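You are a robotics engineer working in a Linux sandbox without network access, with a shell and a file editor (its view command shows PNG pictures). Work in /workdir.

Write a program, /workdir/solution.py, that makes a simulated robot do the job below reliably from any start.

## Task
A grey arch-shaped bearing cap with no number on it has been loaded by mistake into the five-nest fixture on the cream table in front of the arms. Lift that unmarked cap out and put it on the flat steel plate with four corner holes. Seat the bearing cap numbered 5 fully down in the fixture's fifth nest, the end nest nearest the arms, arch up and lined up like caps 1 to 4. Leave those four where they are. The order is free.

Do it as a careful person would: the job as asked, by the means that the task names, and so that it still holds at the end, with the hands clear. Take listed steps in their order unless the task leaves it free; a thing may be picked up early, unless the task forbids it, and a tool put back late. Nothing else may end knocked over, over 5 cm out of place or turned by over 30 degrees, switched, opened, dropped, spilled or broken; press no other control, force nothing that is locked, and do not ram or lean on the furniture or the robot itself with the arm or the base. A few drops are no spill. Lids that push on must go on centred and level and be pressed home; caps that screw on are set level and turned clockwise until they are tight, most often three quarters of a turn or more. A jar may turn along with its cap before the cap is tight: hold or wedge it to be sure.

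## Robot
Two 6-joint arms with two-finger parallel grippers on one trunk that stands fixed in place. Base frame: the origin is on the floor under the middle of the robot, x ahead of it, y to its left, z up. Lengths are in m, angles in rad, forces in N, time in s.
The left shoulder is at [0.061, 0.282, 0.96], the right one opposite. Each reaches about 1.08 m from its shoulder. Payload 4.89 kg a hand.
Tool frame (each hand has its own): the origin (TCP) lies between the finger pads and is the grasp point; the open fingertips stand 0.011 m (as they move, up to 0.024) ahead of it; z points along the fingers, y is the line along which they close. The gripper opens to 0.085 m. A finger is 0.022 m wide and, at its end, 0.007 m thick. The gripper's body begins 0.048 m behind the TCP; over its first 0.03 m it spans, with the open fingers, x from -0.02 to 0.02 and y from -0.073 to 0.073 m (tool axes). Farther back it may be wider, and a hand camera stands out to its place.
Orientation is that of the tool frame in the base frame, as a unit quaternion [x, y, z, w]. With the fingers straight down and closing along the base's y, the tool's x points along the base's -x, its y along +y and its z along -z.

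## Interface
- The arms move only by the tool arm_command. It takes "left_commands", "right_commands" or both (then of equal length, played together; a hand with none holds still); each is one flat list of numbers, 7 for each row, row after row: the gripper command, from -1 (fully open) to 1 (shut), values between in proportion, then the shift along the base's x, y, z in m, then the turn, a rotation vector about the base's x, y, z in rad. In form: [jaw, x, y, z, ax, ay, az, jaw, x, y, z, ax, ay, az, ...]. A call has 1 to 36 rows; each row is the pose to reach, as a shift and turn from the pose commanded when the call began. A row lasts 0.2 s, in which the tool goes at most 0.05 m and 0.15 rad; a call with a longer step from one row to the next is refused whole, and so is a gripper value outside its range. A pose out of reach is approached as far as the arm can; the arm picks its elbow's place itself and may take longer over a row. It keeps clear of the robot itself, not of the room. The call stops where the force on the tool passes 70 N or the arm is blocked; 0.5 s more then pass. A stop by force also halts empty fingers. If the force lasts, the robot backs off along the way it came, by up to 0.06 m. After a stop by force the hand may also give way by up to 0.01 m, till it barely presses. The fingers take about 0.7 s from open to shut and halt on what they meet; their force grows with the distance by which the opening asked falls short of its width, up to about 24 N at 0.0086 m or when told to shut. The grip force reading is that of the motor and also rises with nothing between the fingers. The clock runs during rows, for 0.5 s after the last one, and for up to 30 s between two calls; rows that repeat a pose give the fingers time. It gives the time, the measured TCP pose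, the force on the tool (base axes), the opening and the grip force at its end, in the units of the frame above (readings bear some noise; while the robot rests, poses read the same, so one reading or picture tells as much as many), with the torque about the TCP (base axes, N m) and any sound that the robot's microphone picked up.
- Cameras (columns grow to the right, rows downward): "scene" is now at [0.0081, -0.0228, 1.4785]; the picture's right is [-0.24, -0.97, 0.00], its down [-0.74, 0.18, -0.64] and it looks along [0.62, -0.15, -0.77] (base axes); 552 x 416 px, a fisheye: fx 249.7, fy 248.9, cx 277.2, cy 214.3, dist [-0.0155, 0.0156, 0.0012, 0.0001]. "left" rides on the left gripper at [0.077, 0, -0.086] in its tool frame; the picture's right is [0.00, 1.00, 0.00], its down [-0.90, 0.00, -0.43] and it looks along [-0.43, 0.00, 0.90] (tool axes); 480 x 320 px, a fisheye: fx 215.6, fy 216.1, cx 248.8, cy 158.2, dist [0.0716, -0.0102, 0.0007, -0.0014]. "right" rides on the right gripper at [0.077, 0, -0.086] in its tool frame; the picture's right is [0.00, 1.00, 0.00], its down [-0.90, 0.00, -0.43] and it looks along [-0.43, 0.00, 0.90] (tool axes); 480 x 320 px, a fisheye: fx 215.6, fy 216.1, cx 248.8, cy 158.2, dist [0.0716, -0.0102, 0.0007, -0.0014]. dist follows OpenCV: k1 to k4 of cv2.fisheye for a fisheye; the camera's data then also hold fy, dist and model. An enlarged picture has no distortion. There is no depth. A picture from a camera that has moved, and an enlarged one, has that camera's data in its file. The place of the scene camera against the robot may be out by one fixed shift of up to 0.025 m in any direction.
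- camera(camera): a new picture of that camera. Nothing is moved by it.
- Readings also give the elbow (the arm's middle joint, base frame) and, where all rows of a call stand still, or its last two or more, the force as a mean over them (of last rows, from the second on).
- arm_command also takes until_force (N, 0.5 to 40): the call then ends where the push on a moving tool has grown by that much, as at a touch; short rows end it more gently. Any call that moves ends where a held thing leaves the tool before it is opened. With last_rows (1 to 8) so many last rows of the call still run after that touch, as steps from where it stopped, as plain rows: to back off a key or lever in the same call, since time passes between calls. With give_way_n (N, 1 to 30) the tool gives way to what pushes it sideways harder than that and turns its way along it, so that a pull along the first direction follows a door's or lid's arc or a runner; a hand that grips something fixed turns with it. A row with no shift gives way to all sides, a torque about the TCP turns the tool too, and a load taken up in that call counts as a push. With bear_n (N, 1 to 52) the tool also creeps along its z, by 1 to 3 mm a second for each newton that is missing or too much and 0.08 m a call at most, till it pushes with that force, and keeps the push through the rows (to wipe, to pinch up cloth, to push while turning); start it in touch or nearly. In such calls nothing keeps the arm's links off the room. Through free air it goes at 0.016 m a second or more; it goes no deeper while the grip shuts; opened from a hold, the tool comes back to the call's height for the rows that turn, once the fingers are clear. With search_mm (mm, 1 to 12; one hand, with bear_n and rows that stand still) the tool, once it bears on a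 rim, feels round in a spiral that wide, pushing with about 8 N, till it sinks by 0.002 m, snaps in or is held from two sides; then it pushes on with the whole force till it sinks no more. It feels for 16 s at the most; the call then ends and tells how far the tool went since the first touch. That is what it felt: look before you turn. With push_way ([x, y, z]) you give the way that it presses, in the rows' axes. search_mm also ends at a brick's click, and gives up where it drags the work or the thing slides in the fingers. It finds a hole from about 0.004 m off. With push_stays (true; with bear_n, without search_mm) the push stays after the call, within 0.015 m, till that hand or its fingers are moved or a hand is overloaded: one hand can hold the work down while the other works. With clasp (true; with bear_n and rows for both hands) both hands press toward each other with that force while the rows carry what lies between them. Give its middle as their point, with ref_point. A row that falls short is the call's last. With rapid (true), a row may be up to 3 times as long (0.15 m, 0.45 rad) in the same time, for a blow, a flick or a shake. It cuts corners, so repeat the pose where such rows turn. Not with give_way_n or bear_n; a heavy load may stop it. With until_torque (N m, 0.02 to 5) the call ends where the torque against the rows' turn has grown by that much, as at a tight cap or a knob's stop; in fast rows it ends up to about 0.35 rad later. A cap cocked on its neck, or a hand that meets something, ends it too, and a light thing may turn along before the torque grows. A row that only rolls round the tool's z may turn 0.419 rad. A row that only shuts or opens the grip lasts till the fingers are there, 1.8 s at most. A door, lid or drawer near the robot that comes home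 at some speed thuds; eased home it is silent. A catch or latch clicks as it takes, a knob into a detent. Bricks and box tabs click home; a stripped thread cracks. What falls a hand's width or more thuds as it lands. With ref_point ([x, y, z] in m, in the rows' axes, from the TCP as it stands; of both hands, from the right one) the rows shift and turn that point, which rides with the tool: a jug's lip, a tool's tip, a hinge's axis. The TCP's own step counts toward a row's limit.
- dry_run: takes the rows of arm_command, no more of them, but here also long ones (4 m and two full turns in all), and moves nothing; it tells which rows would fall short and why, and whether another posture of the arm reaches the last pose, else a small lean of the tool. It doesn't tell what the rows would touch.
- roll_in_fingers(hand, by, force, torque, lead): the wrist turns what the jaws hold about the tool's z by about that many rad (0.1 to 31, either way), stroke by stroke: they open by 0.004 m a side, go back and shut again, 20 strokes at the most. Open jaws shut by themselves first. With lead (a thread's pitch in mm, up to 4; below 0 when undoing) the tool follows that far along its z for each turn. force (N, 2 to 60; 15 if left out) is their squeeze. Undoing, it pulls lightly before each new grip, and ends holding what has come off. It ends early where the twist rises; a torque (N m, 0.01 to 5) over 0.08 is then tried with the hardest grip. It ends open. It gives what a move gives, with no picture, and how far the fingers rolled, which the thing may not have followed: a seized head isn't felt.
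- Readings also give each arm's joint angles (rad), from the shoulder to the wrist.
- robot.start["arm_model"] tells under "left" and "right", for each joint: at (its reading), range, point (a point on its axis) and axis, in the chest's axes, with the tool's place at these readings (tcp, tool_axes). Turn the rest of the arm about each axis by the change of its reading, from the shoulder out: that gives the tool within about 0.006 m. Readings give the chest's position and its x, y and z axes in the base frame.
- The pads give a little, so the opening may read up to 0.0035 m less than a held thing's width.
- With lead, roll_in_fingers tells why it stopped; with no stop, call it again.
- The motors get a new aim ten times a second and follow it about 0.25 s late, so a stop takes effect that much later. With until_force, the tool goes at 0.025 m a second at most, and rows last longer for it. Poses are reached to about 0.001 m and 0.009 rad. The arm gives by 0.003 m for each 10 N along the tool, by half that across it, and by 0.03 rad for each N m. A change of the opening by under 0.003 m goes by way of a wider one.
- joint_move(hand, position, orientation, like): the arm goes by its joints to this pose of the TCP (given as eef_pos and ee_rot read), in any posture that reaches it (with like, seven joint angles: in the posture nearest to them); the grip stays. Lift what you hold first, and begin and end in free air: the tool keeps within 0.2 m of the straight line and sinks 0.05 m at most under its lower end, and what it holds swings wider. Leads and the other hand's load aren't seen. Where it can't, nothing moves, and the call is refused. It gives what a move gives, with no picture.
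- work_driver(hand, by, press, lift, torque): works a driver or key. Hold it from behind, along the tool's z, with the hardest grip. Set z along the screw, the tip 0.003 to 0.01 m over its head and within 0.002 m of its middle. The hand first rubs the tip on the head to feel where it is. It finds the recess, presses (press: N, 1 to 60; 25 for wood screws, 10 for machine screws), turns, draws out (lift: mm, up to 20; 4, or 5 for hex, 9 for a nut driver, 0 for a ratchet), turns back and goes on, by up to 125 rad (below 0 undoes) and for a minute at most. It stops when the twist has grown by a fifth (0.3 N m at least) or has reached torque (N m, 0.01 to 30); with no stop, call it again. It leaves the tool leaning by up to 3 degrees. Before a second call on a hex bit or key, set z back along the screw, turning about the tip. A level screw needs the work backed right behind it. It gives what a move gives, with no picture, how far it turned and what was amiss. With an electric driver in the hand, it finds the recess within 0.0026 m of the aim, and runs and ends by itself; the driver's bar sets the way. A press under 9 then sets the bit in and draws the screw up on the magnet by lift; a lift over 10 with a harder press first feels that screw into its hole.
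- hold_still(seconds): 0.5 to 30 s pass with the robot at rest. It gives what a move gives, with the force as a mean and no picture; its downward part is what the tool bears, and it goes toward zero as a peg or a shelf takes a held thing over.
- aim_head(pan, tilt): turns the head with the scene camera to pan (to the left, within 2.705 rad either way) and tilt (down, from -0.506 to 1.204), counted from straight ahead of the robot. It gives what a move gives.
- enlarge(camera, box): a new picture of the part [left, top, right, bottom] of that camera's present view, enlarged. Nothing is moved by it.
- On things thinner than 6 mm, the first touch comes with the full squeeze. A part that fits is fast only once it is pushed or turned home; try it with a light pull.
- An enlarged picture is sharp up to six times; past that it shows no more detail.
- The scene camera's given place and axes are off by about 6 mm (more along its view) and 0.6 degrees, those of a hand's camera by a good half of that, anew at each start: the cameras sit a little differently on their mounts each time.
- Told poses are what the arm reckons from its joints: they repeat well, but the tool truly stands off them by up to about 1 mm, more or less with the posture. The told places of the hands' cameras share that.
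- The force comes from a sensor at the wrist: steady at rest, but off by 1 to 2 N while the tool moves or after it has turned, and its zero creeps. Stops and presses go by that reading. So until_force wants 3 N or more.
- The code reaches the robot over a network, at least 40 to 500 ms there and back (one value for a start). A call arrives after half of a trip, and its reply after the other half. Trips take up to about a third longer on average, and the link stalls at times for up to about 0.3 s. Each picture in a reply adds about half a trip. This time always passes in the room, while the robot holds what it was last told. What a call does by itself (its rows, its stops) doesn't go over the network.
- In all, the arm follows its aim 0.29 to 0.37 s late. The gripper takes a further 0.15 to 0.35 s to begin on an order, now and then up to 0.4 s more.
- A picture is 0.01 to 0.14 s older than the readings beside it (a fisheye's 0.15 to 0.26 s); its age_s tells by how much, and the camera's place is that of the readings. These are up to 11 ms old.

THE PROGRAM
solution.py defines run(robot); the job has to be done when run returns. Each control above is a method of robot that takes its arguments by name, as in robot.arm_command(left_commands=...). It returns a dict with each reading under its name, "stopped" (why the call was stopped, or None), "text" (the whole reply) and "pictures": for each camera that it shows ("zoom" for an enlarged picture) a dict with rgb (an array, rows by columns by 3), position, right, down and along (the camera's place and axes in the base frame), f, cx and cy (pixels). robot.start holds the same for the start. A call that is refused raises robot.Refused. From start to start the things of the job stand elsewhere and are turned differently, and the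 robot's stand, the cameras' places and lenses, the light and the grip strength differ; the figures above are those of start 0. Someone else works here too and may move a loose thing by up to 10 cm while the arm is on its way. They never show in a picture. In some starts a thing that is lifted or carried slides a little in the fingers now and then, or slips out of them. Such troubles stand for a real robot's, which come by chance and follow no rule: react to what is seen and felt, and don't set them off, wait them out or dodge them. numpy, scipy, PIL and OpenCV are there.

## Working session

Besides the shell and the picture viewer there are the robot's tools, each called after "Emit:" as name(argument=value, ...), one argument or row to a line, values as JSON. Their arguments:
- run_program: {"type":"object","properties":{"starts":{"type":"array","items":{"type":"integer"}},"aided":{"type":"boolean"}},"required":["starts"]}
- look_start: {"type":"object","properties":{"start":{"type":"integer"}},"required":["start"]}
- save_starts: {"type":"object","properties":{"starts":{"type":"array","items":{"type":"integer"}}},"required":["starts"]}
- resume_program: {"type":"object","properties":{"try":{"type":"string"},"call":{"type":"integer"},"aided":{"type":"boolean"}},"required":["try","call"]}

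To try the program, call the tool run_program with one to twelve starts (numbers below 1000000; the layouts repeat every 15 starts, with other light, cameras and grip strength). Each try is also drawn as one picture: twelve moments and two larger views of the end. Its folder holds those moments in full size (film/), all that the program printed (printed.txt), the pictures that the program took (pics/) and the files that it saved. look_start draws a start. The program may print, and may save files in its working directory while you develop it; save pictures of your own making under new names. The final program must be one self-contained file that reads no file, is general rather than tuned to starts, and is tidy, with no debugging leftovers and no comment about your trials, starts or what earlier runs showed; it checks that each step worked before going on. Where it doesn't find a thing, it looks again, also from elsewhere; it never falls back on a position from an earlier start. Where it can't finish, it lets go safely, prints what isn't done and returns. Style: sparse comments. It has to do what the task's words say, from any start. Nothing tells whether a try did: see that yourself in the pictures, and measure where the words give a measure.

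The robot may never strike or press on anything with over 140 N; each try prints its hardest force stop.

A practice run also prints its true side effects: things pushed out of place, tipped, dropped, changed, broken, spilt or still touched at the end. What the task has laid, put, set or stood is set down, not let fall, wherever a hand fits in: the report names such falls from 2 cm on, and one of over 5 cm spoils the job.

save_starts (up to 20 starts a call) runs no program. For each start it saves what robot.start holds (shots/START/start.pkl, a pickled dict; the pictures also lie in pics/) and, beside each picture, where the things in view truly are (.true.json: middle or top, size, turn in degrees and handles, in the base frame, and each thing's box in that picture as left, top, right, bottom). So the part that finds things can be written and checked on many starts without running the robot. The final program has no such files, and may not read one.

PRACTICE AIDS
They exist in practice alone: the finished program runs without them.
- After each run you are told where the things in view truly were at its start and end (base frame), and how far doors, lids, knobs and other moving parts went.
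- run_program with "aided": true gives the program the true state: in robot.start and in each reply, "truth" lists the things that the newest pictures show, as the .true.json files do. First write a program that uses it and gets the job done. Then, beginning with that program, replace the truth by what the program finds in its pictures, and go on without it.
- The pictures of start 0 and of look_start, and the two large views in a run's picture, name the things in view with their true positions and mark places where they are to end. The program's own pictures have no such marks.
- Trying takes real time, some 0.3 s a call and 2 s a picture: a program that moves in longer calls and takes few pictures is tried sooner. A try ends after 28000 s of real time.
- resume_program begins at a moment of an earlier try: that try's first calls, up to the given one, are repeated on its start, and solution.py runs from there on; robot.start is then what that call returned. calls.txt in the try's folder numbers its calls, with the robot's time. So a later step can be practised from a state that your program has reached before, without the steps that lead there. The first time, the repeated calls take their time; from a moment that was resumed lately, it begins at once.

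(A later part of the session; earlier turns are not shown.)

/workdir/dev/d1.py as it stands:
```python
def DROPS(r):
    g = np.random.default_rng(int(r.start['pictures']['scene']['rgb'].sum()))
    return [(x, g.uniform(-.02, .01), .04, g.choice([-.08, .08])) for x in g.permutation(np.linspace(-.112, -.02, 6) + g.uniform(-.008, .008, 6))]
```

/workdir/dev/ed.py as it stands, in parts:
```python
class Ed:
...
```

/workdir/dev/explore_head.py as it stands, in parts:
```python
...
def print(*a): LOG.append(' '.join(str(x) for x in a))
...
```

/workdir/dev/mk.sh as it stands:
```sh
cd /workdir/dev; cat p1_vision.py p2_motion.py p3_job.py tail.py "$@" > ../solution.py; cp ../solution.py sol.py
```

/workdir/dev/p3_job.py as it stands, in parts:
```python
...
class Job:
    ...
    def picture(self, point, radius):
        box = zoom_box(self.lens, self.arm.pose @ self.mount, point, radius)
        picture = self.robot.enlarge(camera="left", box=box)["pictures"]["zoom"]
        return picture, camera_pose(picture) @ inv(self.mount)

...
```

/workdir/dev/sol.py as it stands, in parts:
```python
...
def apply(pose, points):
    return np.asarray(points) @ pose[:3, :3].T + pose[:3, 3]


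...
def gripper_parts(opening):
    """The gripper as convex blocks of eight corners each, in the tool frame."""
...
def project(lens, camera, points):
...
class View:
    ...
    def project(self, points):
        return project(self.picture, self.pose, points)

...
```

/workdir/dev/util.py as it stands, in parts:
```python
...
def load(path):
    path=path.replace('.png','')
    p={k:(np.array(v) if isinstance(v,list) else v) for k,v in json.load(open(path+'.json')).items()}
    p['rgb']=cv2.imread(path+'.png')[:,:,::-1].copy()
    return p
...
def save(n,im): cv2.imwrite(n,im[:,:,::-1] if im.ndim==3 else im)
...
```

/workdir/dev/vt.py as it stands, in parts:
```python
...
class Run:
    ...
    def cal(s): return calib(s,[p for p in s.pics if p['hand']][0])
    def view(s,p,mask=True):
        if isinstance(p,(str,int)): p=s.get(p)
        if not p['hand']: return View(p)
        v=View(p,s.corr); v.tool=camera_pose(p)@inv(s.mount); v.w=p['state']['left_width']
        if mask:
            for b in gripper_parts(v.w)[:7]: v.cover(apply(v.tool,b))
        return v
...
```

```bash
cd /workdir/dev; sh mk.sh drop.py d1.py; python3 -m py_compile ../solution.py && echo ok; rm -rf ../__pycache__; cat lg.sh sn.py
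```

```text
ok
# lg.sh 015/21 from to
sed -n "/^$2 /,/^$3 /p" /workdir/runs/$(echo $1 | sed 's,/,_start,')/out.txt | sed 's/^ *\[[0-9.]*\] /  /; s/the unmarked cap/U/; s/(left hand): //; s/stopped in row/STOP/; s/  */ /g; s/enlarge.*/pic/; s/ t[0-9.]* / /' | cut -c1-115 | uniq | grep -v "rows 2 at"
from vt import *
cols=int(sys.argv[1]); size=int(sys.argv[2]); ims=[]
for a in sys.argv[3:]:
    if '/' in a: r=Run(a); tag=a; continue
    im=r.get(int(a))['rgb'].copy(); cv2.putText(im,tag+' '+a,(5,18),0,.6,(255,255,0),2); ims.append(im)
save('t.png',sheet(ims,cols,size or None))
```

Emit:
run_program(
  starts=[14,16,21,26],
)

```text
start 14: the program ran to its end; ended at 566 s after 220 calls; force stops 0; side effects: none; picture: runs/016_start14/film.png
truly, at the start (base frame, m): unmarked bearing cap middle [0.887, 0.12, 0.981], turned 180.0 degrees; steel end plate middle [0.7, 0.13, 0.996], turned 180.0 degrees; bearing cap middle [0.75, -0.04, 1.019], turned 180.0 degrees; fifth gantry nest top [0.888, 0.12, 0.952], turned 180.0 degrees
truly, at the end (base frame, m): unmarked bearing cap middle [0.668, 0.128, 1.031], turned 143.0 degrees; steel end plate middle [0.681, 0.129, 0.996], turned 179.0 degrees; bearing cap middle [0.788, 0.117, 0.961], turned 1.0 degrees; fifth gantry nest top [0.888, 0.12, 0.952], turned 180.0 degrees; fifth air clamp middle [0.888, 0.01, 1.086], turned to 95.0 degrees (shut 0.0, open 95.0); bearing cap middle [0.981, 0.12, 0.981], turned 180.0 degrees; fourth air clamp middle [0.981, 0.01, 1.086], turned to 95.0 degrees (shut 0.0, open 95.0); bearing cap middle [1.074, 0.12, 0.981], turned 180.0 degrees; bearing cap middle [1.167, 0.12, 0.981], turned 180.0 degrees
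truly, parts that move: fifth air clamp turns from 0 (shut) to 95 (open) degrees: 95 at the start, 95 to 95 on the way, 95 at the end; fourth air clamp turns from 0 (shut) to 95 (open) degrees: 95 at the start, 95 to 95 on the way, 95 at the end; third air clamp turns from 0 (shut) to 95 (open) degrees: 95 at the start, 95 to 95 on the way, 95 at the end; second air clamp turns from 0 (shut) to 95 (open) degrees: 95 at the start, 95 to 95 on the way, 95 at the end
45 -35 OK -101,-28,4,-79,7 -99,-27,10,-78,8 -100,-33,6,-80,-2 -94,-31,-3,-110,2 R90 R0 ['r where it was', 'r where it was', 'r where it was']
130 -89 FAIL -104,1,13,16,5 -99,3,9,-35,-3 -99,-5,9,-38,-2 -96,-5,13,-50,0 -99,-3,10,-36,-2 ['om round cap 5', 'om round cap 5', 'om round cap 5', 'om round cap 5', 'om round cap 5', 'om round cap 5', 'om round cap 5', 'om round cap 5', 'om round cap 5', 'om round cap 5', 'om round cap 5']

start 16: the program ran to its end; ended at 846 s after 356 calls; force stops 0; side effects: none; picture: runs/016_start16/film.png
truly, at the start (base frame, m): unmarked bearing cap middle [0.887, 0.17, 0.981], turned 180.0 degrees; steel end plate middle [0.7, 0.18, 0.996], turned 180.0 degrees; bearing cap middle [0.732, 0.042, 1.019], turned 2.0 degrees; fifth gantry nest top [0.888, 0.17, 0.952], turned 180.0 degrees
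truly, at the end (base frame, m): unmarked bearing cap middle [0.668, 0.178, 1.031], turned 142.0 degrees; steel end plate middle [0.684, 0.178, 0.996], turned 178.0 degrees; bearing cap middle [0.675, 0.03, 1.019], turned 0.0 degrees; fifth gantry nest top [0.888, 0.17, 0.952], turned 180.0 degrees; fifth air clamp middle [0.888, 0.06, 1.086], turned to 95.0 degrees (shut 0.0, open 95.0); fourth air clamp middle [0.981, 0.06, 1.086], turned to 95.0 degrees (shut 0.0, open 95.0); bearing cap middle [0.981, 0.17, 0.981], turned 180.0 degrees; bearing cap middle [1.074, 0.17, 0.981], turned 180.0 degrees
truly, parts that move: fifth air clamp turns from 0 (shut) to 95 (open) degrees: 95 at the start, 95 to 95 on the way, 95 at the end; fourth air clamp turns from 0 (shut) to 95 (open) degrees: 95 at the start, 95 to 95 on the way, 95 at the end; third air clamp turns from 0 (shut) to 95 (open) degrees: 95 at the start, 95 to 95 on the way, 95 at the end; second air clamp turns from 0 (shut) to 95 (open) degrees: 95 at the start, 95 to 95 on the way, 95 at the end
107 -120 OK -59,-1,-1,105,1 R91 R0 ['of the fingers', 'e unmarked cap', 'e unmarked cap', 'e unmarked cap', 'e unmarked cap', 'e unmarked cap', 'e unmarked cap']
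158 -97 OK -97,1,5,0,1 -1,0,29,0,0 ['n on its place', 'n on its place']
205 -15 OK -19,-2,47,2,1 []
219 -61 OK -96,-35,-2,-109,0 R-90 R1 []
272 -72 OK -101,-15,8,-34,-2 -96,-6,5,5,-1 -1,0,29,0,0 ['om round cap 5']
316 -43 OK -48,-27,10,40,1 -51,-12,8,52,-1 -49,-6,4,69,0 R0 ['om round cap 5', 'om round cap 5']

start 21: the program ran to its end; ended at 995 s after 377 calls; force stops 0; side effects: none; picture: runs/016_start21/film.png
truly, at the start (base frame, m): unmarked bearing cap middle [0.887, 0.17, 0.981], turned 180.0 degrees; steel end plate middle [0.7, 0.18, 0.996], turned 180.0 degrees; bearing cap middle [0.75, 0.01, 1.019], turned 180.0 degrees; fifth gantry nest top [0.888, 0.17, 0.952], turned 180.0 degrees
truly, at the end (base frame, m): unmarked bearing cap middle [0.67, 0.177, 1.031], turned 147.0 degrees; steel end plate middle [0.685, 0.179, 0.996], turned 180.0 degrees; bearing cap middle [0.665, 0.032, 1.019], turned -177.0 degrees; fifth gantry nest top [0.888, 0.17, 0.952], turned 180.0 degrees; fifth air clamp middle [0.888, 0.06, 1.086], turned to 95.0 degrees (shut 0.0, open 95.0); fourth air clamp middle [0.981, 0.06, 1.086], turned to 95.0 degrees (shut 0.0, open 95.0); bearing cap middle [0.981, 0.17, 0.981], turned 180.0 degrees; bearing cap middle [1.074, 0.17, 0.981], turned 180.0 degrees
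truly, parts that move: fifth air clamp turns from 0 (shut) to 95 (open) degrees: 95 at the start, 95 to 95 on the way, 95 at the end; fourth air clamp turns from 0 (shut) to 95 (open) degrees: 95 at the start, 95 to 95 on the way, 95 at the end; third air clamp turns from 0 (shut) to 95 (open) degrees: 95 at the start, 95 to 95 on the way, 95 at the end; second air clamp turns from 0 (shut) to 95 (open) degrees: 95 at the start, 95 to 95 on the way, 95 at the end
43 -80 OK -44,-1,17,-14,-1 -48,0,8,179,-2 R90 R0 ['r where it was']
107 -112 OK -99,-19,10,-37,-2 -108,-7,6,-11,4 -101,-8,6,0,7 -102,30,5,0,7 -94,19,6,0,-3 0,0,29,0,0 ['om round cap 5', 'om round cap 5', 'om round cap 5', ' hold of cap 5', 'om round cap 5', 'om round cap 5', 'om round cap 5']
199 -100 OK -84,9,3,92,-17 R0 []
234 -64 OK -47,-28,9,39,1 -50,-14,10,42,1 -51,9,3,66,-2 R0 ['om round cap 5', 'om round cap 5', 'om round cap 5']
297 -37 OK -95,-20,-3,-110,-1 R-89 R0 []
352 -26 OK -60,-31,-1,-76,-3 R0 []

start 26: the program ran to its end; ended at 745 s after 309 calls; force stops 0; side effects: none; picture: runs/016_start26/film.png
truly, at the start (base frame, m): unmarked bearing cap middle [0.887, 0.12, 0.981], turned 180.0 degrees; steel end plate middle [0.7, 0.13, 0.996], turned 180.0 degrees; bearing cap middle [0.75, -0.04, 1.019], turned 180.0 degrees; fifth gantry nest top [0.888, 0.12, 0.952], turned 180.0 degrees
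truly, at the end (base frame, m): unmarked bearing cap middle [0.672, 0.128, 1.031], turned 144.0 degrees; steel end plate middle [0.686, 0.129, 0.996], turned 180.0 degrees; bearing cap middle [0.868, 0.105, 0.999], turned 172.0 degrees; fifth gantry nest top [0.888, 0.12, 0.952], turned 180.0 degrees; fifth air clamp middle [0.888, 0.01, 1.086], turned to 95.0 degrees (shut 0.0, open 95.0); bearing cap middle [0.981, 0.12, 0.981], turned 180.0 degrees; fourth air clamp middle [0.981, 0.01, 1.086], turned to 95.0 degrees (shut 0.0, open 95.0); bearing cap middle [1.074, 0.12, 0.981], turned 180.0 degrees; bearing cap middle [1.167, 0.12, 0.981], turned 180.0 degrees; bearing cap middle [1.26, 0.119, 0.981], turned 180.0 degrees
truly, parts that move: fifth air clamp turns from 0 (shut) to 95 (open) degrees: 95 at the start, 95 to 95 on the way, 95 at the end; fourth air clamp turns from 0 (shut) to 95 (open) degrees: 95 at the start, 95 to 95 on the way, 95 at the end; third air clamp turns from 0 (shut) to 95 (open) degrees: 95 at the start, 95 to 95 on the way, 95 at the end; second air clamp turns from 0 (shut) to 95 (open) degrees: 95 at the start, 95 to 95 on the way, 95 at the end
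41 -61 OK -48,-16,5,0,0 0,-1,30,0,0 ['n on its place', 'n on its place']
85 -110 OK -99,-23,11,-39,-2 -101,-9,12,-16,9 -104,28,11,-22,4 -97,25,5,7,-2 0,0,30,0,0 ['om round cap 5', 'om round cap 5', 'om round cap 5', 'om round cap 5', 'om round cap 5', 'om round cap 5']
167 -31 OK -95,15,-1,-110,-2 R-90 R0 []
222 -73 OK -93,-26,7,0,-2 0,-1,30,0,0 []
252 -91 OK -102,-40,6,0,1 -97,-33,7,0,3 R0 ['om round cap 5', 'n on its place', 'n on its place']
306 -14 OK -19,-15,48,0,8 []
```

```bash
cd /workdir/dev; sh lg.sh 016/14 130 220 | cut -c1-130 | head -130
```

```text
130 rows 3 at [0.7818, 0.1322, 1.0416] F [-0.1, -0.5, 0.7] w 0.0556 
 DROP (-0.089 0.010 0.040 -0.080)
131 rows 3 at [0.8012, 0.1623, 1.082] F [0.2, -0.5, -1.0] w 0.0556 
133 pic
 confirm cap 5 (0.607) <[774.7 121. 936.8] [ 24.1 0.7 173.5]>
 home? cap 5 <[-112.3 0.9 -15. ] [ 24.2 0.7 173.7]>
 grip inf None
 nudge (0 -0.044 0.049) 0 0 0 [ 0.026 -0.0004 0. ]
135 rows 6 at [0.7915, 0.1645, 1.0431] F [1.2, 0.4, 0.2] w 0.0000 
136 rows 11 5 at [0.7911, 0.1642, 1.0113] F [-0.8, -0.1, 1.3] w 0.0000 STOP 10 the force on the tool changed by as 
137 rows 8 at [0.8179, 0.164, 1.0141] F [0.3, -0.3, 9.6] w 0.0000 
138 rows 7 20 at [0.8172, 0.1634, 1.0371] F [0.7, 0.3, -1.1] w 0.0000 
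 TROUBLE the fingers have no room round cap 5
139 rows 6 at [0.8028, 0.1535, 1.0662] F [0.0, 0.0, -0.9] w 0.0000 
141 pic
 confirm cap 5 (0.282) <[771.5 122.7 929.1] [ 24.9 1.5 166.4]>
142 rows 4 at [0.8077, 0.1525, 1.1515] F [-0.1, -0.4, -0.5] w 0.0852 
143 pic
 confirm U (0.691) <[ 684.4 129. 1002.1] [ 0.2 -1.5 -37.2]>
 confirm the plate (0.786) <[ 697.7 130.1 1003.6] [-0. 0. -1.]>
 search cap 5 45 0.397 <[768.6 23.7 938.4] [-15.7 9.4 -0.7]>
 search cap 5 1872 0.661 <[804.6 123.7 937. ] [ -0. -35.3 2.7]>
144 rows 4 at [0.8077, 0.1555, 1.0624] F [0.6, -0.1, -0.9] w 0.0852 
145 pic
 confirm cap 5 (0.658 0.698) <[804.4 123.6 937.6] [ -0.2 -35. 2.8]>
 home? cap 5 <[-82.6 3.6 -14.2] [ -0.1 -35.1 3. ]>
 grip inf None
 uncover 0.013 0
147 rows 5 at [0.7861, 0.1288, 1.0433] F [0.5, 0.4, 0.1] w 0.0000 
148 rows 7 5 at [0.7871, 0.1292, 1.0182] F [-0.1, 0.4, -0.1] w 0.0000 
149 rows 6 30 at [0.7666, 0.1289, 1.0199] F [8.2, 0.2, 1.8] w 0.0000 
150 rows 8 20 at [0.7841, 0.1289, 1.0418] F [-0.8, -1.1, -0.4] w 0.0000 
 TROUBLE the fingers have no room round cap 5
151 rows 5 at [0.8079, 0.1554, 1.0632] F [-1.9, -0.7, -1.0] w 0.0000 
153 pic
 confirm cap 5 (0.680) <[804.1 123.7 937.7] [ 0.2 -34.8 2.6]>
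 home? cap 5 <[-82.9 3.7 -14.2] [ 0.3 -34.8 2.8]>
 grip inf None
 nudge (0 -0.044 0.049) 0 0 0 [0.026 0. 0. ]
155 rows 6 at [0.7787, 0.0794, 1.038] F [-0.7, -0.5, 0.1] w 0.0000 
156 rows 11 5 at [0.7776, 0.0792, 1.003] F [-1.2, -0.2, 1.1] w 0.0000 STOP 10 the force on the tool changed by as m
157 rows 8 at [0.8036, 0.0793, 1.0118] F [-2.8, 2.0, 12.2] w 0.0000 
158 rows 7 20 at [0.8044, 0.0785, 1.031] F [0.4, -0.6, -0.8] w 0.0000 
 TROUBLE the fingers have no room round cap 5
159 rows 5 at [0.8071, 0.1545, 1.0627] F [-0.4, 0.0, -1.2] w 0.0000 
161 pic
 confirm cap 5 (0.677) <[805.9 123.8 938.6] [ 0.8 -37.3 1.4]>
 home? cap 5 <[-81.1 3.9 -13.2] [ 0.9 -37.3 1.6]>
 grip inf None
 nudge (0 -0.044 0.049) 0 0 0 [-0. -0.04 -0. ]
163 rows 6 at [0.7786, 0.0794, 1.0373] F [0.8, 0.0, 0.0] w 0.0000 
164 rows 11 5 at [0.7771, 0.0796, 1.0027] F [-1.1, 0.0, 1.5] w 0.0000 STOP 10 the force on the tool changed by as m
165 rows 12 at [0.7779, 0.0397, 0.9937] F [-0.2, -0.4, -0.2] w 0.0000 
166 rows 11 20 at [0.777, 0.0392, 1.037] F [0.1, -0.4, -0.6] w 0.0000 
 TROUBLE the fingers have no room round cap 5
167 rows 6 at [0.808, 0.1554, 1.0628] F [-1.1, -1.0, -0.9] w 0.0000 
169 pic
 confirm cap 5 (0.659) <[806.1 115.2 938.4] [ 0.4 -37.9 1.5]>
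 home? cap 5 <[-80.9 -4.7 -13.4] [ 0.5 -37.9 1.7]>
 grip inf None
 nudge (0.012 0 0.036) 0 0 12 [-0.026 -0. -0. ]
171 rows 5 at [0.8054, 0.1149, 1.0332] F [0.6, 0.0, -1.2] w 0.0000 
172 rows 11 5 at [0.7997, 0.1148, 0.9985] F [0.2, 0.1, 1.1] w 0.0000 STOP 10 the force on the tool changed by as mu
173 rows 8 at [0.7862, 0.116, 1.0106] F [38.2, -0.3, 13.4] w 0.0000 
174 rows 6 20 at [0.767, 0.1136, 1.0237] F [0.2, 0.3, -0.4] w 0.0000 
 TROUBLE the fingers have no room round cap 5
175 rows 4 20 at [0.7672, 0.1136, 1.0357] F [-0.8, -0.3, -0.2] w 0.0000 
176 rows 5 at [0.8081, 0.1475, 1.0629] F [-1.5, -0.9, 0.1] w 0.0000 
178 pic
 confirm cap 5 (0.639) <[813. 115.6 945.7] [ 1.9 -49.5 -0.9]>
 home? cap 5 <[-74. -4.3 -6.2] [ 2. -49.5 -0.7]>
 grip inf None
 nudge (0 0.044 0.049) 0 0 0 [0.026 0.0025 0. ]
180 rows 6 at [0.7758, 0.1578, 1.0388] F [-0.8, -0.4, 0.9] w 0.0000 
181 rows 11 5 at [0.7754, 0.1575, 1.005] F [-0.8, 0.0, 1.2] w 0.0000 STOP 10 the force on the tool changed by as mu
182 rows 8 at [0.8017, 0.158, 1.0132] F [-2.8, -5.2, 13.1] w 0.0000 
183 rows 7 20 at [0.8024, 0.163, 1.032] F [0.8, 0.9, -0.4] w 0.0000 
 TROUBLE the fingers have no room round cap 5
184 rows 6 at [0.8106, 0.1475, 1.0659] F [0.0, -0.1, -0.8] w 0.0000 
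186 pic
 confirm cap 5 (0.685) <[805.4 117.8 938.2] [ 0.1 -36. 2.4]>
 home? cap 5 <[-81.6 -2.2 -13.7] [ 0.1 -36. 2.6]>
 grip inf None
 nudge (0 -0.044 0.049) 0 0 0 [0.026 0. 0. ]
188 rows 6 at [0.7789, 0.0733, 1.0381] F [1.1, 1.3, 0.2] w 0.0000 
189 rows 11 5 at [0.7783, 0.0732, 1.0035] F [-1.0, -0.2, 0.6] w 0.0000 STOP 10 the force on the tool changed by as 
190 rows 8 at [0.8038, 0.0735, 1.0121] F [-3.2, 1.0, 12.2] w 0.0000 
191 rows 7 20 at [0.8046, 0.0728, 1.031] F [1.1, -0.2, -0.5] w 0.0000 
 TROUBLE the fingers have no room round cap 5
192 rows 6 at [0.809, 0.15, 1.0636] F [0.1, -0.7, -0.7] w 0.0000 
194 pic
 confirm cap 5 (0.683) <[805.2 117.5 938.1] [ 0.2 -35.9 2.2]>
 home? cap 5 <[-81.8 -2.4 -13.8] [ 0.3 -35.9 2.4]>
 grip inf None
 nudge (0 0.044 0.049) 0 0 0 [0. 0.04 0. ]
196 rows 6 at [0.7753, 0.1605, 1.0377] F [1.4, -0.5, 0.1] w 0.0000 
197 rows 11 5 at [0.7751, 0.1602, 1.0038] F [-1.3, -0.3, 1.4] w 0.0000 STOP 10 the force on the tool changed by as 
198 rows 12 at [0.775, 0.2005, 0.988] F [-0.6, 0.0, 0.2] w 0.0000 
199 rows 12 20 at [0.7749, 0.2005, 1.0376] F [0.0, -0.2, -0.8] w 0.0000 
 TROUBLE the fingers have no room round cap 5
200 rows 6 at [0.8081, 0.1495, 1.0628] F [-0.9, -0.2, -1.0] w 0.0000 
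202 pic
 confirm cap 5 (0.691) <[805. 118.3 938.1] [ 0.2 -36. 2.2]>
 home? cap 5 <[-81.9 -1.7 -13.8] [ 0.3 -36. 2.4]>
 grip inf None
 TROUBLE the fingers have no room round cap 5
204 pic
 confirm cap 5 (0.670) <[805.1 118.2 938.1] [ 0.3 -35.9 2.2]>
 home? cap 5 <[-81.9 -1.8 -13.8] [ 0.4 -35.9 2.4]>
 grip inf None
 nudge (0 0.044 0.049) 0 0 0 [0.026 0.0012 0. ]
206 rows 6 at [0.775, 0.1615, 1.0374] F [0.1, -0.2, 0.0] w 0.0000 
207 rows 11 5 at [0.7747, 0.1613, 1.0033] F [-0.8, 0.5, 1.0] w 0.0000 STOP 10 the force on the tool changed by as m
208 rows 8 at [0.801, 0.1616, 1.0129] F [-2.7, -1.1, 12.9] w 0.0000 
209 rows 7 20 at [0.8011, 0.1627, 1.03] F [0.2, 0.9, -0.2] w 0.0000 
 TROUBLE the fingers have no room round cap 5
210 rows 5 at [0.8076, 0.1504, 1.0633] F [-0.6, 0.4, -0.1] w 0.0000 
212 pic
 confirm cap 5 (0.668) <[806.3 117.7 938.7] [ 0.3 -37.8 1.4]>
 home? cap 5 <[-80.7 -2.3 -13.1] [ 0.4 -37.8 1.6]>
 grip inf None
 nudge (0 -0.044 0.049) 0 0 0 [0.026 0. 0. ]
214 rows 6 at [0.7781, 0.0731, 1.0372] F [0.9, 0.1, 0.5] w 0.0000 
215 rows 11 5 at [0.7774, 0.073, 1.0027] F [-0.6, -0.2, 0.8] w 0.0000 STOP 10 the force on the tool changed by as m
216 rows 8 at [0.8033, 0.0732, 1.0117] F [-2.7, -0.8, 12.1] w 0.0000 
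217 rows 7 20 at [0.804, 0.0737, 1.0302] F [0.9, -0.5, -0.3] w 0.0000 
 TROUBLE the fingers have no room round cap 5
218 rows 6 at [0.8082, 0.1493, 1.0639] F [-0.6, -0.3, -0.5] w 0.0000 
220 pic
```

```bash
cd /workdir/dev; sh lg.sh 016/14 45 100 | cut -c1-120 | grep -v "^[0-9]* pic" | head -70; echo; sh lg.sh 016/16 15 107 | grep -v "rows\|pic" | cut -c1-120
```

```text
45 rows 3 at [0.8354, 0.1044, 1.0476] F [0.2, 0.4, -0.2] w 0.0556 
 DROP (-0.035 -0.018 0.040 -0.080)
46 rows 3 at [0.8164, 0.1343, 1.0874] F [-0.3, 0.0, 0.3] w 0.0556 
 confirm cap 5 (0.147) <[816.4 122.9 994.2] [33.9 6. 4.1]>
49 rows 4 at [0.8093, 0.1335, 1.1519] F [-0.9, 0.7, 0.6] w 0.0852 
 confirm the plate (0.841) <[ 700.4 129.9 1003.4] [-0. -0. -0.]>
 search cap 5 45 0.330 <[ 796.4 209.5 1006.8] [28.3 1. -1. ]>
 search cap 5 1872 0.575 <[813.5 88.1 952.4] [ -8.4 -77.2 -3. ]>
51 rows 5 at [0.8047, 0.1241, 1.0595] F [-0.3, 0.3, -0.4] w 0.0852 
 confirm cap 5 (0.578 0.374) <[814. 87.7 950.6] [ -9.8 -78.3 -2.3]>
 home? cap 5 <[-72.9 -32.3 -1.2] [ -9.6 -78.3 -2.1]>
 grip 25.381 (0.032 <[ 17.7 -40.5 3.3] [ -0. -105. -0.]> 0.060)
54 rows 19 at [0.8095, 0.0545, 1.0168] F [0.3, 6.6, 6.2] w 0.0604 
 confirm cap 5 (0.577 0.367 0.287) <[814.2 87.9 951. ] [ -8.6 -79.9 -3. ]>
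 TROUBLE cap 5 is no longer where it was
56 rows 19 at [0.8057, 0.1234, 1.0569] F [-0.2, 0.2, 0.0] w 0.0604 
 confirm cap 5 (0.441) <[815.6 88.4 953.8] [ -7.5 -78.2 -5.5]>
59 rows 5 at [0.8114, 0.124, 1.1522] F [0.0, 0.3, -0.3] w 0.0852 
 confirm U (0.770) <[ 685.1 128.4 1001.5] [ -0.8 0.1 -35.8]>
 confirm the plate (0.732) <[ 701.1 129.7 1003.6] [-0. 0. -0.]>
 search cap 5 45 0.591 <[814.4 89. 946. ] [ 1.3 -79.2 -2.3]>
61 rows 5 at [0.806, 0.1214, 1.0521] F [0.3, 0.3, -0.5] w 0.0852 
 confirm cap 5 (0.555 0.391) <[815.8 88.3 955.7] [ -7.6 -77.5 -5.9]>
 home? cap 5 <[-71. -31.7 3.9] [ -7.4 -77.5 -5.8]>
 grip 24.864 (0.032 <[14.3 40.5 2.6] [ -0. -98. -0.]> 0.060)
64 rows 16 at [0.8228, 0.1297, 1.018] F [0.3, 6.0, 5.3] w 0.0604 
 confirm cap 5 (0.583 0.349 0.235) <[816.1 88.6 953.5] [ 3. -80.8 -0.3]>
 TROUBLE cap 5 is no longer where it was
66 rows 16 at [0.8077, 0.1259, 1.062] F [-0.3, 0.1, -1.7] w 0.0604 
 confirm cap 5 (0.415) <[814.3 89.8 952.8] [ -3.1 -72.8 -7.7]>
69 rows 5 at [0.8138, 0.1247, 1.1523] F [-0.4, 0.4, -1.1] w 0.0852 
 confirm U (0.766) <[ 685. 128.5 1001. ] [ -0.8 0.2 -35.8]>
 confirm the plate (0.768) <[ 700.9 129.8 1002.9] [-0. 0. -0.]>
 search cap 5 45 0.603 <[814.4 88.9 946.4] [ 1.4 -78.7 -1.6]>
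71 rows 5 at [0.8055, 0.1211, 1.0532] F [0.5, 0.0, -0.7] w 0.0852 
 confirm cap 5 (0.587 0.356) <[815.8 88.8 953.1] [ 3.9 -80. -0.5]>
 home? cap 5 <[-71. -31.2 1.3] [ 4. -80. -0.4]>
 grip 27.228 (0.032 <[17.7 40.5 3.3] [ -0. -105. -0.]> 0.040)
74 rows 16 at [0.8137, 0.118, 1.0162] F [1.4, 5.2, 4.3] w 0.0396 
 confirm cap 5 (0.564 0.313 0.279) <[815.5 89.3 946.7] [ 2.4 -85. -2.4]>
 TROUBLE cap 5 is no longer where it was
76 rows 16 at [0.8073, 0.1196, 1.0598] F [0.3, 0.1, -1.4] w 0.0396 
 confirm cap 5 (0.429) <[813.1 90.1 953.5] [ -0.5 -68.7 -7.4]>
79 rows 5 at [0.8126, 0.1192, 1.1517] F [0.0, 0.5, -0.6] w 0.0852 
 confirm U (0.752) <[ 685.7 128.5 1001.9] [ -0.6 -0.4 -35.9]>
 confirm the plate (0.794) <[ 701.2 129.8 1003.6] [-0. 0. -0.]>
 search cap 5 45 0.573 <[815.8 89. 953. ] [ 5. -78.4 -1.4]>
81 rows 5 at [0.8073, 0.1195, 1.0599] F [-0.2, 0.0, -0.7] w 0.0852 
 confirm cap 5 (0.444 0.375) <[813.6 88.6 954.3] [ 5.5 -69.6 2.6]>
 search cap 5 1872 0.654 <[820.1 88.3 958.1] [ -1.4 -110.4 -1.6]>
 confirm cap 5 (0.626 0.552) <[820. 88.4 959. ] [ -1.4 -110.1 -1.7]>
 home? cap 5 <[-66.9 -31.5 7.2] [ -1.2 -110.1 -1.5]>
 grip 25.296 (0.032 <[ 18.5 -40.5 2.1] [ -0. -91. -0.]> 0.060)
86 rows 19 at [0.8066, 0.0484, 1.0191] F [0.9, 5.8, 6.5] w 0.0604 
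 confirm cap 5 (0.630 0.491 0.500) <[819.7 88.2 957.6] [ -0.7 -111. -3.1]>
 grip 25.308 (0.032 <[ 18.5 -40.5 2.1] [ -0. -91. -0.]> 0.060)
89 rows 11 8 at [0.8098, 0.0471, 0.9722] F [-0.1, -0.2, 0.6] w 0.0604 
91 rows 24 20 at [0.8104, 0.0474, 1.0802] F [-0.5, -0.2, -7.2] w 0.0288 
92 rows 11 at [0.7271, -0.0608, 1.0687] F [-0.6, -0.4, -7.2] w 0.0288 
 in hand 0.762 <[3. 1.3 3.7] [ 0.3 -36.4 0.2]>
94 rows 5 20 at [0.7266, -0.0609, 1.0846] F [1.0, 0.0, -6.9] w 0.0288 
95 rows 24 at [0.6636, -0.0011, 1.0704] F [1.7, 7.3, -0.2] w 0.0288 
96 rows 5 at [0.6596, 0.0217, 1.0661] F [2.4, 7.0, -0.7] w 0.0288 
97 rows 14 10 at [0.6584, 0.0226, 1.0152] F [-0.3, -0.1, -2.3] w 0.0288 STOP 14 the force on the tool changed by as
 touch True 20.768 <[-1.7 -0.2 -0.3] [ 0. 0.7 -0.4]>
99 rows 11 12 at [0.6524, 0.0229, 1.059] F [-0.1, 0.2, -0.8] w 0.0408 
100 rows 24 at [0.7173, 0.0128, 1.1052] F [-2.8, -5.8, -4.0] w 0.0408 

 confirm U (0.777 0.691) <[884.6 171.5 951.9] [-0.4 2.2 0.2]>
 grip -0.371 (0.024 <[ 0. 2.4 50. ] [ 111.6 -111.6 27.8]> 0.052)
 TROUBLE U slipped out of the fingers
 confirm U (0.088) <[ 703.8 165.6 1006.7] [-2.4 1.6 -1.4]>
 confirm cap 5 (0.848) <[732.1 43.8 991.4] [0.7 0.6 3.4]>
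 confirm the plate (0.891) <[ 691.6 180.6 1005.7] [-0. 0. -3.1]>
 search U 45 0.871 <[788. 150.5 926.1] [-0.1 1. 8.3]>
 confirm U (0.871) <[788. 150.5 926.1] [-0.1 1. 8.3]>
 home? U <[ 98.5 -24.6 -79.3] [-0. 0. 11.4]>
 grip inf None
 uncover 0.008 0
 TROUBLE the fingers have no room round U
 confirm U (0.767) <[787.7 150.5 929.3] [-0.1 0.6 8.5]>
 home? U <[106.4 -24.2 -76.4] [-0. 0. 11.6]>
 grip 0.919 (0.024 <[ 0. 0. 66.6] [ 127.3 -127.3 0. ]> 0.032)
 confirm U (0.765 0.793) <[787.7 150.5 929.6] [0. 0.8 8.5]>
 grip 0.919 (0.024 <[ 0. 0. 66.6] [ 127.3 -127.3 0. ]> 0.032)
 TROUBLE the fingers did not get hold of U
 confirm U (0.792) <[787.5 150.5 929.2] [0.1 0.9 8.4]>
 home? U <[106.4 -24.3 -76.6] [ 0. 0. 11.6]>
 grip 1.037 (0.024 <[ 0. -5.1 66. ] [-119.8 119.8 14.7]> 0.032)
 confirm U (0.756 0.748) <[788.3 150.5 929.9] [-0. 0.3 8.6]>
 grip 1.038 (0.024 <[ 0. -5.1 66. ] [-119.8 119.8 14.7]> 0.032)
 TROUBLE the fingers did not get hold of U
 confirm U (0.777) <[787.6 150.6 929.4] [0. 0.8 8.5]>
 home? U <[105.8 -24.2 -76.3] [ 0. 0.8 11.6]>
 grip 1.157 (0.024 <[ 0. -9.9 64.2] [-111.6 111.6 27.8]> 0.032)
 confirm U (0.704 0.731) <[789.3 150.9 929.8] [ 0.3 -0.9 8.6]>
 grip 1.158 (0.024 <[ 0. -9.9 64.2] [-111.6 111.6 27.8]> 0.032)
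 TROUBLE the fingers did not get hold of U
 confirm U (0.774) <[787.9 150.1 929. ] [-0.5 0.7 8.5]>
 home? U <[106.7 -24.3 -76.8] [-0. 0. 11.6]>
 grip 1.919 (0.024 <[ 0. 0. 66.6] [ 127.3 -127.3 0. ]> 0.032)
 confirm U (0.765 0.804) <[787.9 150.4 929.9] [-0.3 1. 8.5]>
 grip 1.919 (0.024 <[ 0. 0. 66.6] [ 127.3 -127.3 0. ]> 0.032)
 TROUBLE the fingers did not get hold of U
 confirm U (0.771) <[787.9 150.2 929.4] [-0.5 0.4 8.5]>
 home? U <[106.4 -24.3 -76.4] [-0. 0. 11.6]>
 grip 2.037 (0.024 <[ 0. -5.1 66. ] [-119.8 119.8 14.7]> 0.032)
 confirm U (0.741 0.737) <[788.7 150.5 930. ] [-0. -0.3 8.6]>
 grip 2.038 (0.024 <[ 0. -5.1 66. ] [-119.8 119.8 14.7]> 0.032)
 TROUBLE the fingers did not get hold of U
 confirm U (0.786) <[787.6 150.5 929.2] [0.1 0.9 8.4]>
 home? U <[106.5 -24.3 -76.6] [ 0. 0. 11.6]>
 grip 2.105 (0.024 <[ 0. 0. 58.6] [ 127.3 -127.3 0. ]> 0.032)
 confirm U (0.742 0.732) <[788.4 150.4 930. ] [-0. 0.4 8.5]>
 grip 2.105 (0.024 <[ 0. 0. 58.6] [ 127.3 -127.3 0. ]> 0.032)
 in hand 0.715 <[ 0. -0.4 -3.6] [-0.3 0. 0.2]>
 confirm the plate (0.721) <[ 683. 179.4 1004. ] [ 0. 0. -2.1]>
 touch True 0.003 <[-0.3 0.3 -1.3] [ 0. -0. -0.1]>
 confirm U (0.814) <[ 666. 179.6 1001. ] [ -0.8 1. -38. ]>
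 confirm the plate (0.612) <[ 682.9 180. 1005.2] [ 0. 0. -2.2]>
 home? U <[-16.1 -0.7 -4.1] [ -0. 0. -36.]>
 confirm cap 5 (0.832) <[730.8 43.3 989. ] [0. 0.8 2.7]>
 grip -0.479 (0.024 <[ 0. 2.4 50. ] [ 111.6 -111.6 27.8]> 0.052)
 confirm cap 5 (0.846 0.730) <[730.8 43.7 989.6] [0.4 1. 2.7]>
 grip -0.479 (0.024 <[ 0. 2.4 50. ] [ 111.6 -111.6 27.8]> 0.052)
```

```bash
cd /workdir/dev; sh lg.sh 016/16 36 62 | cut -c1-125; cat vt.py
```

```text
37 rows 6 at [0.7882, 0.1506, 1.0404] F [-0.1, -0.4, 0.3] w 0.0325 
38 pic
 confirm U (0.765 0.793) <[787.7 150.5 929.6] [0. 0.8 8.5]>
 grip 0.919 (0.024 <[ 0. 0. 66.6] [ 127.3 -127.3 0. ]> 0.032)
40 rows 11 8 at [0.7885, 0.1504, 1.0075] F [-0.2, -0.2, 0.1] w 0.0325 STOP 11 the force on the tool changed by as m
41 rows 8 20 at [0.7882, 0.1506, 1.0401] F [0.2, 0.5, 0.2] w 0.0325 
 TROUBLE the fingers did not get hold of U
42 rows 6 at [0.8083, 0.1832, 1.0599] F [-0.3, 0.4, -0.4] w 0.0325 
44 pic
 confirm U (0.792) <[787.5 150.5 929.2] [0.1 0.9 8.4]>
 home? U <[106.4 -24.3 -76.6] [ 0. 0. 11.6]>
 grip 1.037 (0.024 <[ 0. -5.1 66. ] [-119.8 119.8 14.7]> 0.032)
46 rows 7 at [0.7895, 0.1427, 1.0391] F [0.6, -0.6, 0.6] w 0.0325 
47 pic
 confirm U (0.756 0.748) <[788.3 150.5 929.9] [-0. 0.3 8.6]>
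 grip 1.038 (0.024 <[ 0. -5.1 66. ] [-119.8 119.8 14.7]> 0.032)
49 rows 11 8 at [0.7905, 0.1451, 0.9998] F [1.9, -0.1, -1.6] w 0.0325 STOP 11 the force on the tool changed by as m
50 rows 10 20 at [0.789, 0.143, 1.0411] F [0.6, 0.6, 0.0] w 0.0325 
 TROUBLE the fingers did not get hold of U
51 rows 7 at [0.8086, 0.1835, 1.0605] F [-0.8, 0.8, -0.9] w 0.0325 
53 pic
 confirm U (0.777) <[787.6 150.6 929.4] [0. 0.8 8.5]>
 home? U <[105.8 -24.2 -76.3] [ 0. 0.8 11.6]>
 grip 1.157 (0.024 <[ 0. -9.9 64.2] [-111.6 111.6 27.8]> 0.032)
55 rows 10 at [0.7912, 0.1361, 1.0376] F [0.2, -0.4, 0.8] w 0.0315 
56 pic
 confirm U (0.704 0.731) <[789.3 150.9 929.8] [ 0.3 -0.9 8.6]>
 grip 1.158 (0.024 <[ 0. -9.9 64.2] [-111.6 111.6 27.8]> 0.032)
58 rows 11 8 at [0.7903, 0.1408, 1.0001] F [-0.2, 0.5, -0.1] w 0.0315 STOP 11 the force on the tool changed by as m
59 rows 9 20 at [0.7905, 0.1358, 1.0374] F [0.7, -0.3, -0.6] w 0.0315 
 TROUBLE the fingers did not get hold of U
60 rows 10 at [0.8081, 0.1836, 1.0602] F [-1.3, 0.4, -0.7] w 0.0315 
62 pic
import sys,glob,time,os
from util import load,save,sheet,tri,onplane,json,np,cv2,pickle,Rot
from sol import *
np.set_printoptions(precision=4,suppress=True,linewidth=160)
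def draw(v,items,k=2,mask=True):
    im=cv2.resize(v.picture['rgb'],None,fx=k,fy=k,interpolation=cv2.INTER_CUBIC)
    im=(255*(im/255.)**.7).astype(np.uint8)
    if mask:
        c,_=cv2.findContours(cv2.resize(v.clear,None,fx=k,fy=k),cv2.RETR_LIST,cv2.CHAIN_APPROX_SIMPLE); cv2.drawContours(im,c,-1,(0,160,255),1)
    for sh,T in items:
        P,_=sh.seen_from(apply(inv(T),v.eye))
        for u in (v.project(apply(T,P))+.5)*k-.5: cv2.circle(im,tuple(int(x) for x in np.round(u*8)),7,(255,0,0),-1,cv2.LINE_AA,3)
    return im
def truth_pose(t):
    if 'top' in t: return shift(np.array(t['top'])-[.0005,0,0])
    y=((t['yaw']+90)%180-90)*DEG
    return shift(t['centre'])@turn(y*Z)@shift([0,0,.006 if 'plate' in t['name'] else -.029])
class Run:
    def __init__(s,name):
        s.dir='../runs/'+name.replace('/','_start'); L=json.load(open(s.dir+'/log.json'))
        fs=[f[:-4] for f in sorted(glob.glob(s.dir+'/pics/*.png')) if '/000_' not in f]
        s.pics=[]; last=None; i=0; T={}
        for l in L:
            if 'left_eef_pos' in l: last=l
            if l['call'] in('camera','enlarge'):
                T=dict(T)
                for t in l.get('truth',[]):
                    if not(t['name']=='bearing cap' and t['centre'][0]>.95): T[t['name']]=t
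                p=load(fs[i]); p['id']=os.path.basename(fs[i]); p['state']=last; p['n']=l['n']; p['truth']=T; p['hand']=p['position'][0]>.2; i+=1; s.pics.append(p)
        ms=[inv(s.tool(p['state']))@camera_pose(p) for p in s.pics if p['hand']]
        s.mount=shift(np.median([m[:3,3] for m in ms],0))@turn(np.median([rotvec_of(m) for m in ms],0))
        s.corr=np.eye(4)
    @staticmethod
    def tool(r): return shift(r['left_eef_pos'])@turn(Rot.from_quat(r['left_ee_rot']).as_rotvec())
    def get(s,id): return [p for p in s.pics if (p['n']==id if isinstance(id,int) else p['id'].startswith(id))][0]
    def cal(s): return calib(s,[p for p in s.pics if p['hand']][0])
    def view(s,p,mask=True):
        if isinstance(p,(str,int)): p=s.get(p)
        if not p['hand']: return View(p)
        v=View(p,s.corr); v.tool=camera_pose(p)@inv(s.mount); v.w=p['state']['left_width']
        if mask:
            for b in gripper_parts(v.w)[:7]: v.cover(apply(v.tool,b))
        return v
def calib(r,p):
    r.corr=np.eye(4); v=r.view(p,False); sh=pad_shape(v.w); C=camera_pose(p)
    fr=np.array([.03,.03,.03,.002,.002,.02])
    res=[fit([v],sh,shift(C[:3,:3]@o)@v.tool,fr,.002,12) for o in corners([-.005,0,.005],[-.005,0,.005],[-.008,0,.008])]
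    s,F=fit([v],sh,max(res,key=lambda x:x[0])[1],fr,.001)
    r.corr=inv(C)@v.tool@inv(F)@C; return s
def err(F,T):
    D=inv(T)@F
    if D[0,0]<0: D=D@turn(np.pi*Z)
    return (np.r_[D[:3,3]*1000,rotvec_of(D)/DEG]).round(1)
def drawsup(v,sh,T,size=460):
    P,_=sh.seen_from(apply(inv(T),v.eye)); U=v.project(apply(T,P)); ok=sample(v.clear,U[None])[0]>0; U=U[ok]; w=v.match(sh,T,.0003)[2]
    c=(U.min(0)+U.max(0))/2; k=size/(np.ptp(U,axis=0).max()*1.15); W=int(size*.7)
    M=np.array([[k,0,W/2-k*c[0]],[0,k,size/2-k*c[1]]]); im=cv2.warpAffine(v.picture['rgb'],M,(W,size),flags=cv2.INTER_CUBIC)
    for u,x in zip(U@M[:,:2].T+M[:,2],w): cv2.circle(im,tuple(int(a) for a in np.round(u*8)),10,(int(255*(1-x)),int(255*x),0),-1,cv2.LINE_AA,3)
    return im
```

```bash
cd /workdir/dev; python3 -c "
import json
L=json.load(open('../runs/016_start16/log.json'))
for l in L:
    if l['n'] in (40,49): print(l['n'], l['text'][:900]); print()
"; sh lg.sh 016/16 62 92 | grep " 8 at\|U (.* .*)"; python3 sn.py 3 420 016/16 38 44 47
```

```text
40 time_s: 88.0
left_eef_pos: [0.7885, 0.1504, 1.0075]
left_ee_rot: [0.76, -0.65, -0.003, 0.001]
left_force: [-0.2, -0.2, 0.1]
left_ft_torque: [0.03, -0.01, 0.0]
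left_width: 0.0325
left_grasp_force: 0.2
left_joint angles: [0.182, 0.707, 0.0, 0.949, 1.651, 1.573, 1.908]
left_elbow: [0.3302, 0.3629, 1.283]
right_eef_pos: [0.3596, -0.2996, 1.2504]
right_ee_rot: [0.001, 1.0, 0.0, 0.0]
right_force: [-0.3, 0.6, -0.2]
right_ft_torque: [-0.06, -0.04, 0.01]
right_width: 0.0851
right_grasp_force: 0.0
right_joint angles: [-0.047, -0.414, 0.0, 1.611, 1.197, 1.571, -0.045]
right_elbow: [-0.111, -0.4051, 1.3491]
left joints allow a turn about the tool's z of: [4.887, -1.047]
chest position: [-0.0001, -0.0, 0.96]
chest axes: [[1.0, 0.0, 0.0001], [0.0, 1.0, 0.0], [-0.0001, 0.0, 1.0]]
head pan, tilt: [0.103, 0.55]
stopped in row 11 (left hand): the force on the tool changed by as much as was asked; the comm

49 time_s: 106.0
left_eef_pos: [0.7905, 0.1451, 0.9998]
left_ee_rot: [0.752, -0.647, -0.092, -0.083]
left_force: [1.9, -0.1, -1.6]
left_ft_torque: [0.02, -0.11, -0.01]
left_width: 0.0325
left_grasp_force: 0.0
left_joint angles: [0.258, 0.808, 0.0, 0.787, 1.501, 1.799, 1.988]
left_elbow: [0.3551, 0.3348, 1.254]
right_eef_pos: [0.3598, -0.2996, 1.2504]
right_ee_rot: [0.001, 1.0, 0.0, 0.0]
right_force: [-0.3, -0.2, 0.3]
right_ft_torque: [0.05, -0.05, 0.01]
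right_width: 0.0851
right_grasp_force: 0.0
right_joint angles: [-0.047, -0.414, 0.0, 1.611, 1.197, 1.571, -0.045]
right_elbow: [-0.1112, -0.405, 1.3488]
left joints allow a turn about the tool's z of: [5.061, -1.047]
chest position: [0.0, -0.0, 0.96]
chest axes: [[1.0, 0.0, -0.0001], [0.0, 1.0, 0.0], [0.0001, 0.0, 1.0]]
head pan, tilt: [0.103, 0.55]
stopped in row 11 (left hand): the force on the tool changed by as much as was asked; the com

 confirm U (0.765 0.804) <[787.9 150.4 929.9] [-0.3 1. 8.5]>
67 rows 11 8 at [0.7895, 0.1509, 1.0051] F [1.2, 0.1, 0.0] w 0.0319 STOP 11 the force on the tool changed by as muc
 confirm U (0.741 0.737) <[788.7 150.5 930. ] [-0. -0.3 8.6]>
76 rows 11 8 at [0.7906, 0.1449, 1.0021] F [2.3, 0.4, 0.2] w 0.0325 STOP 11 the force on the tool changed by as muc
 confirm U (0.742 0.732) <[788.4 150.4 930. ] [-0. 0.4 8.5]>
85 rows 11 8 at [0.7914, 0.1508, 0.9885] F [3.5, -0.2, 2.0] w 0.0315 
```

View /workdir/dev/t.png

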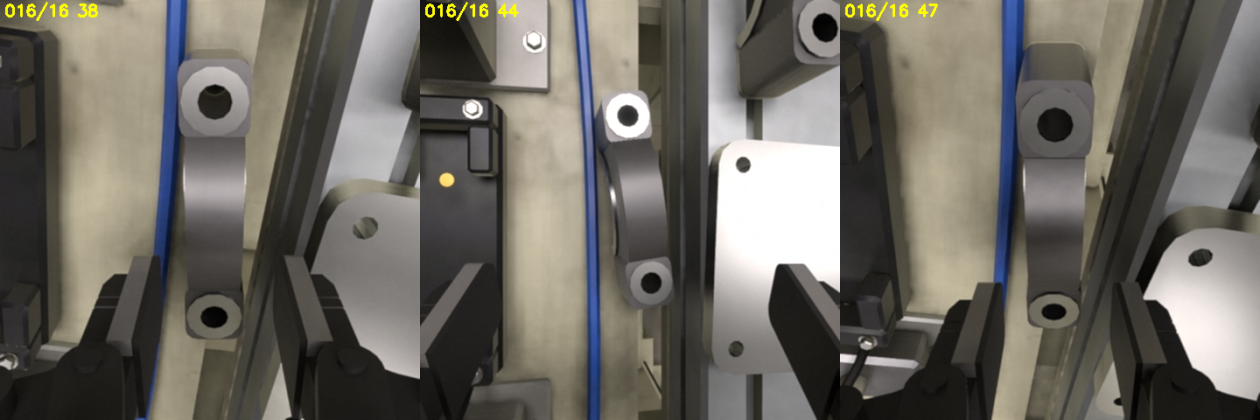

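```bash
cd /workdir/dev; cat > a.py <<'E'
from vt import *
r=Run('016/16'); r.cal(); v=r.view(38)
im=cv2.resize(v.picture['rgb'],None,fx=2,fy=2,interpolation=cv2.INTER_CUBIC); im=(255*(im/255.)**.55).astype(np.uint8)
for b,c in zip(gripper_parts(v.w)[:6],[(255,0,0),(0,255,0),(0,160,255)]*2):
    U=(v.project(apply(v.tool,b))+.5)*2-.5
    cv2.polylines(im,[cv2.convexHull(U.round().astype(np.int32))],True,c,1)
print(im.shape)
save('t.png',im[im.shape[0]//2:])
E
python3 a.py
```

```text
(960, 960, 3)
```

View /workdir/dev/t.png

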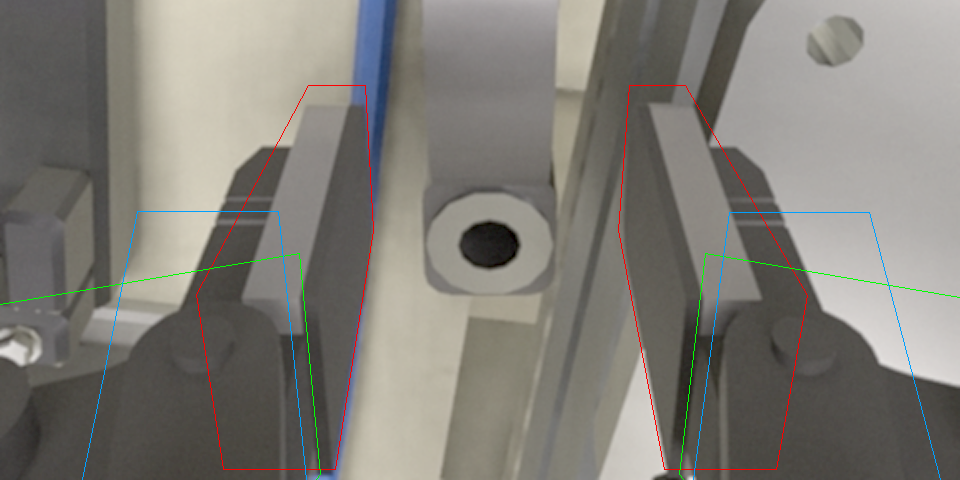

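```bash
cd /workdir/dev; cat > e1.py <<'E'
from ed import Ed
e=Ed('p1_vision.py')
e("""    finger = [(0.011, [(half, tip), (half + 0.007, tip),
                       (half, tip - 0.038), (half + 0.011, tip - 0.038)]),
""","""    finger = [(0.011, [(half, tip), (half + 0.007, tip),
                       (half, tip - 0.038), (half + 0.007, tip - 0.038)]),
              (0.0075, [(half + 0.007, tip - 0.014), (half + 0.0125, tip - 0.017),
                        (half + 0.007, tip - 0.038), (half + 0.013, tip - 0.038)]),
""")
Ed('p3_job.py')("gripper_parts(self.arm.width)[:7]","gripper_parts(self.arm.width)[:-3]")
Ed('vt.py')("gripper_parts(v.w)[:7]","gripper_parts(v.w)[:-3]")
E
python3 e1.py; sh mk.sh; sed -i 's/\[:6\],\[(255,0,0),(0,255,0),(0,160,255)\]\*2/[:8],[(255,0,0),(255,255,0),(0,255,0),(0,160,255)]*2/' a.py; python3 a.py
```

```text
(960, 960, 3)
```

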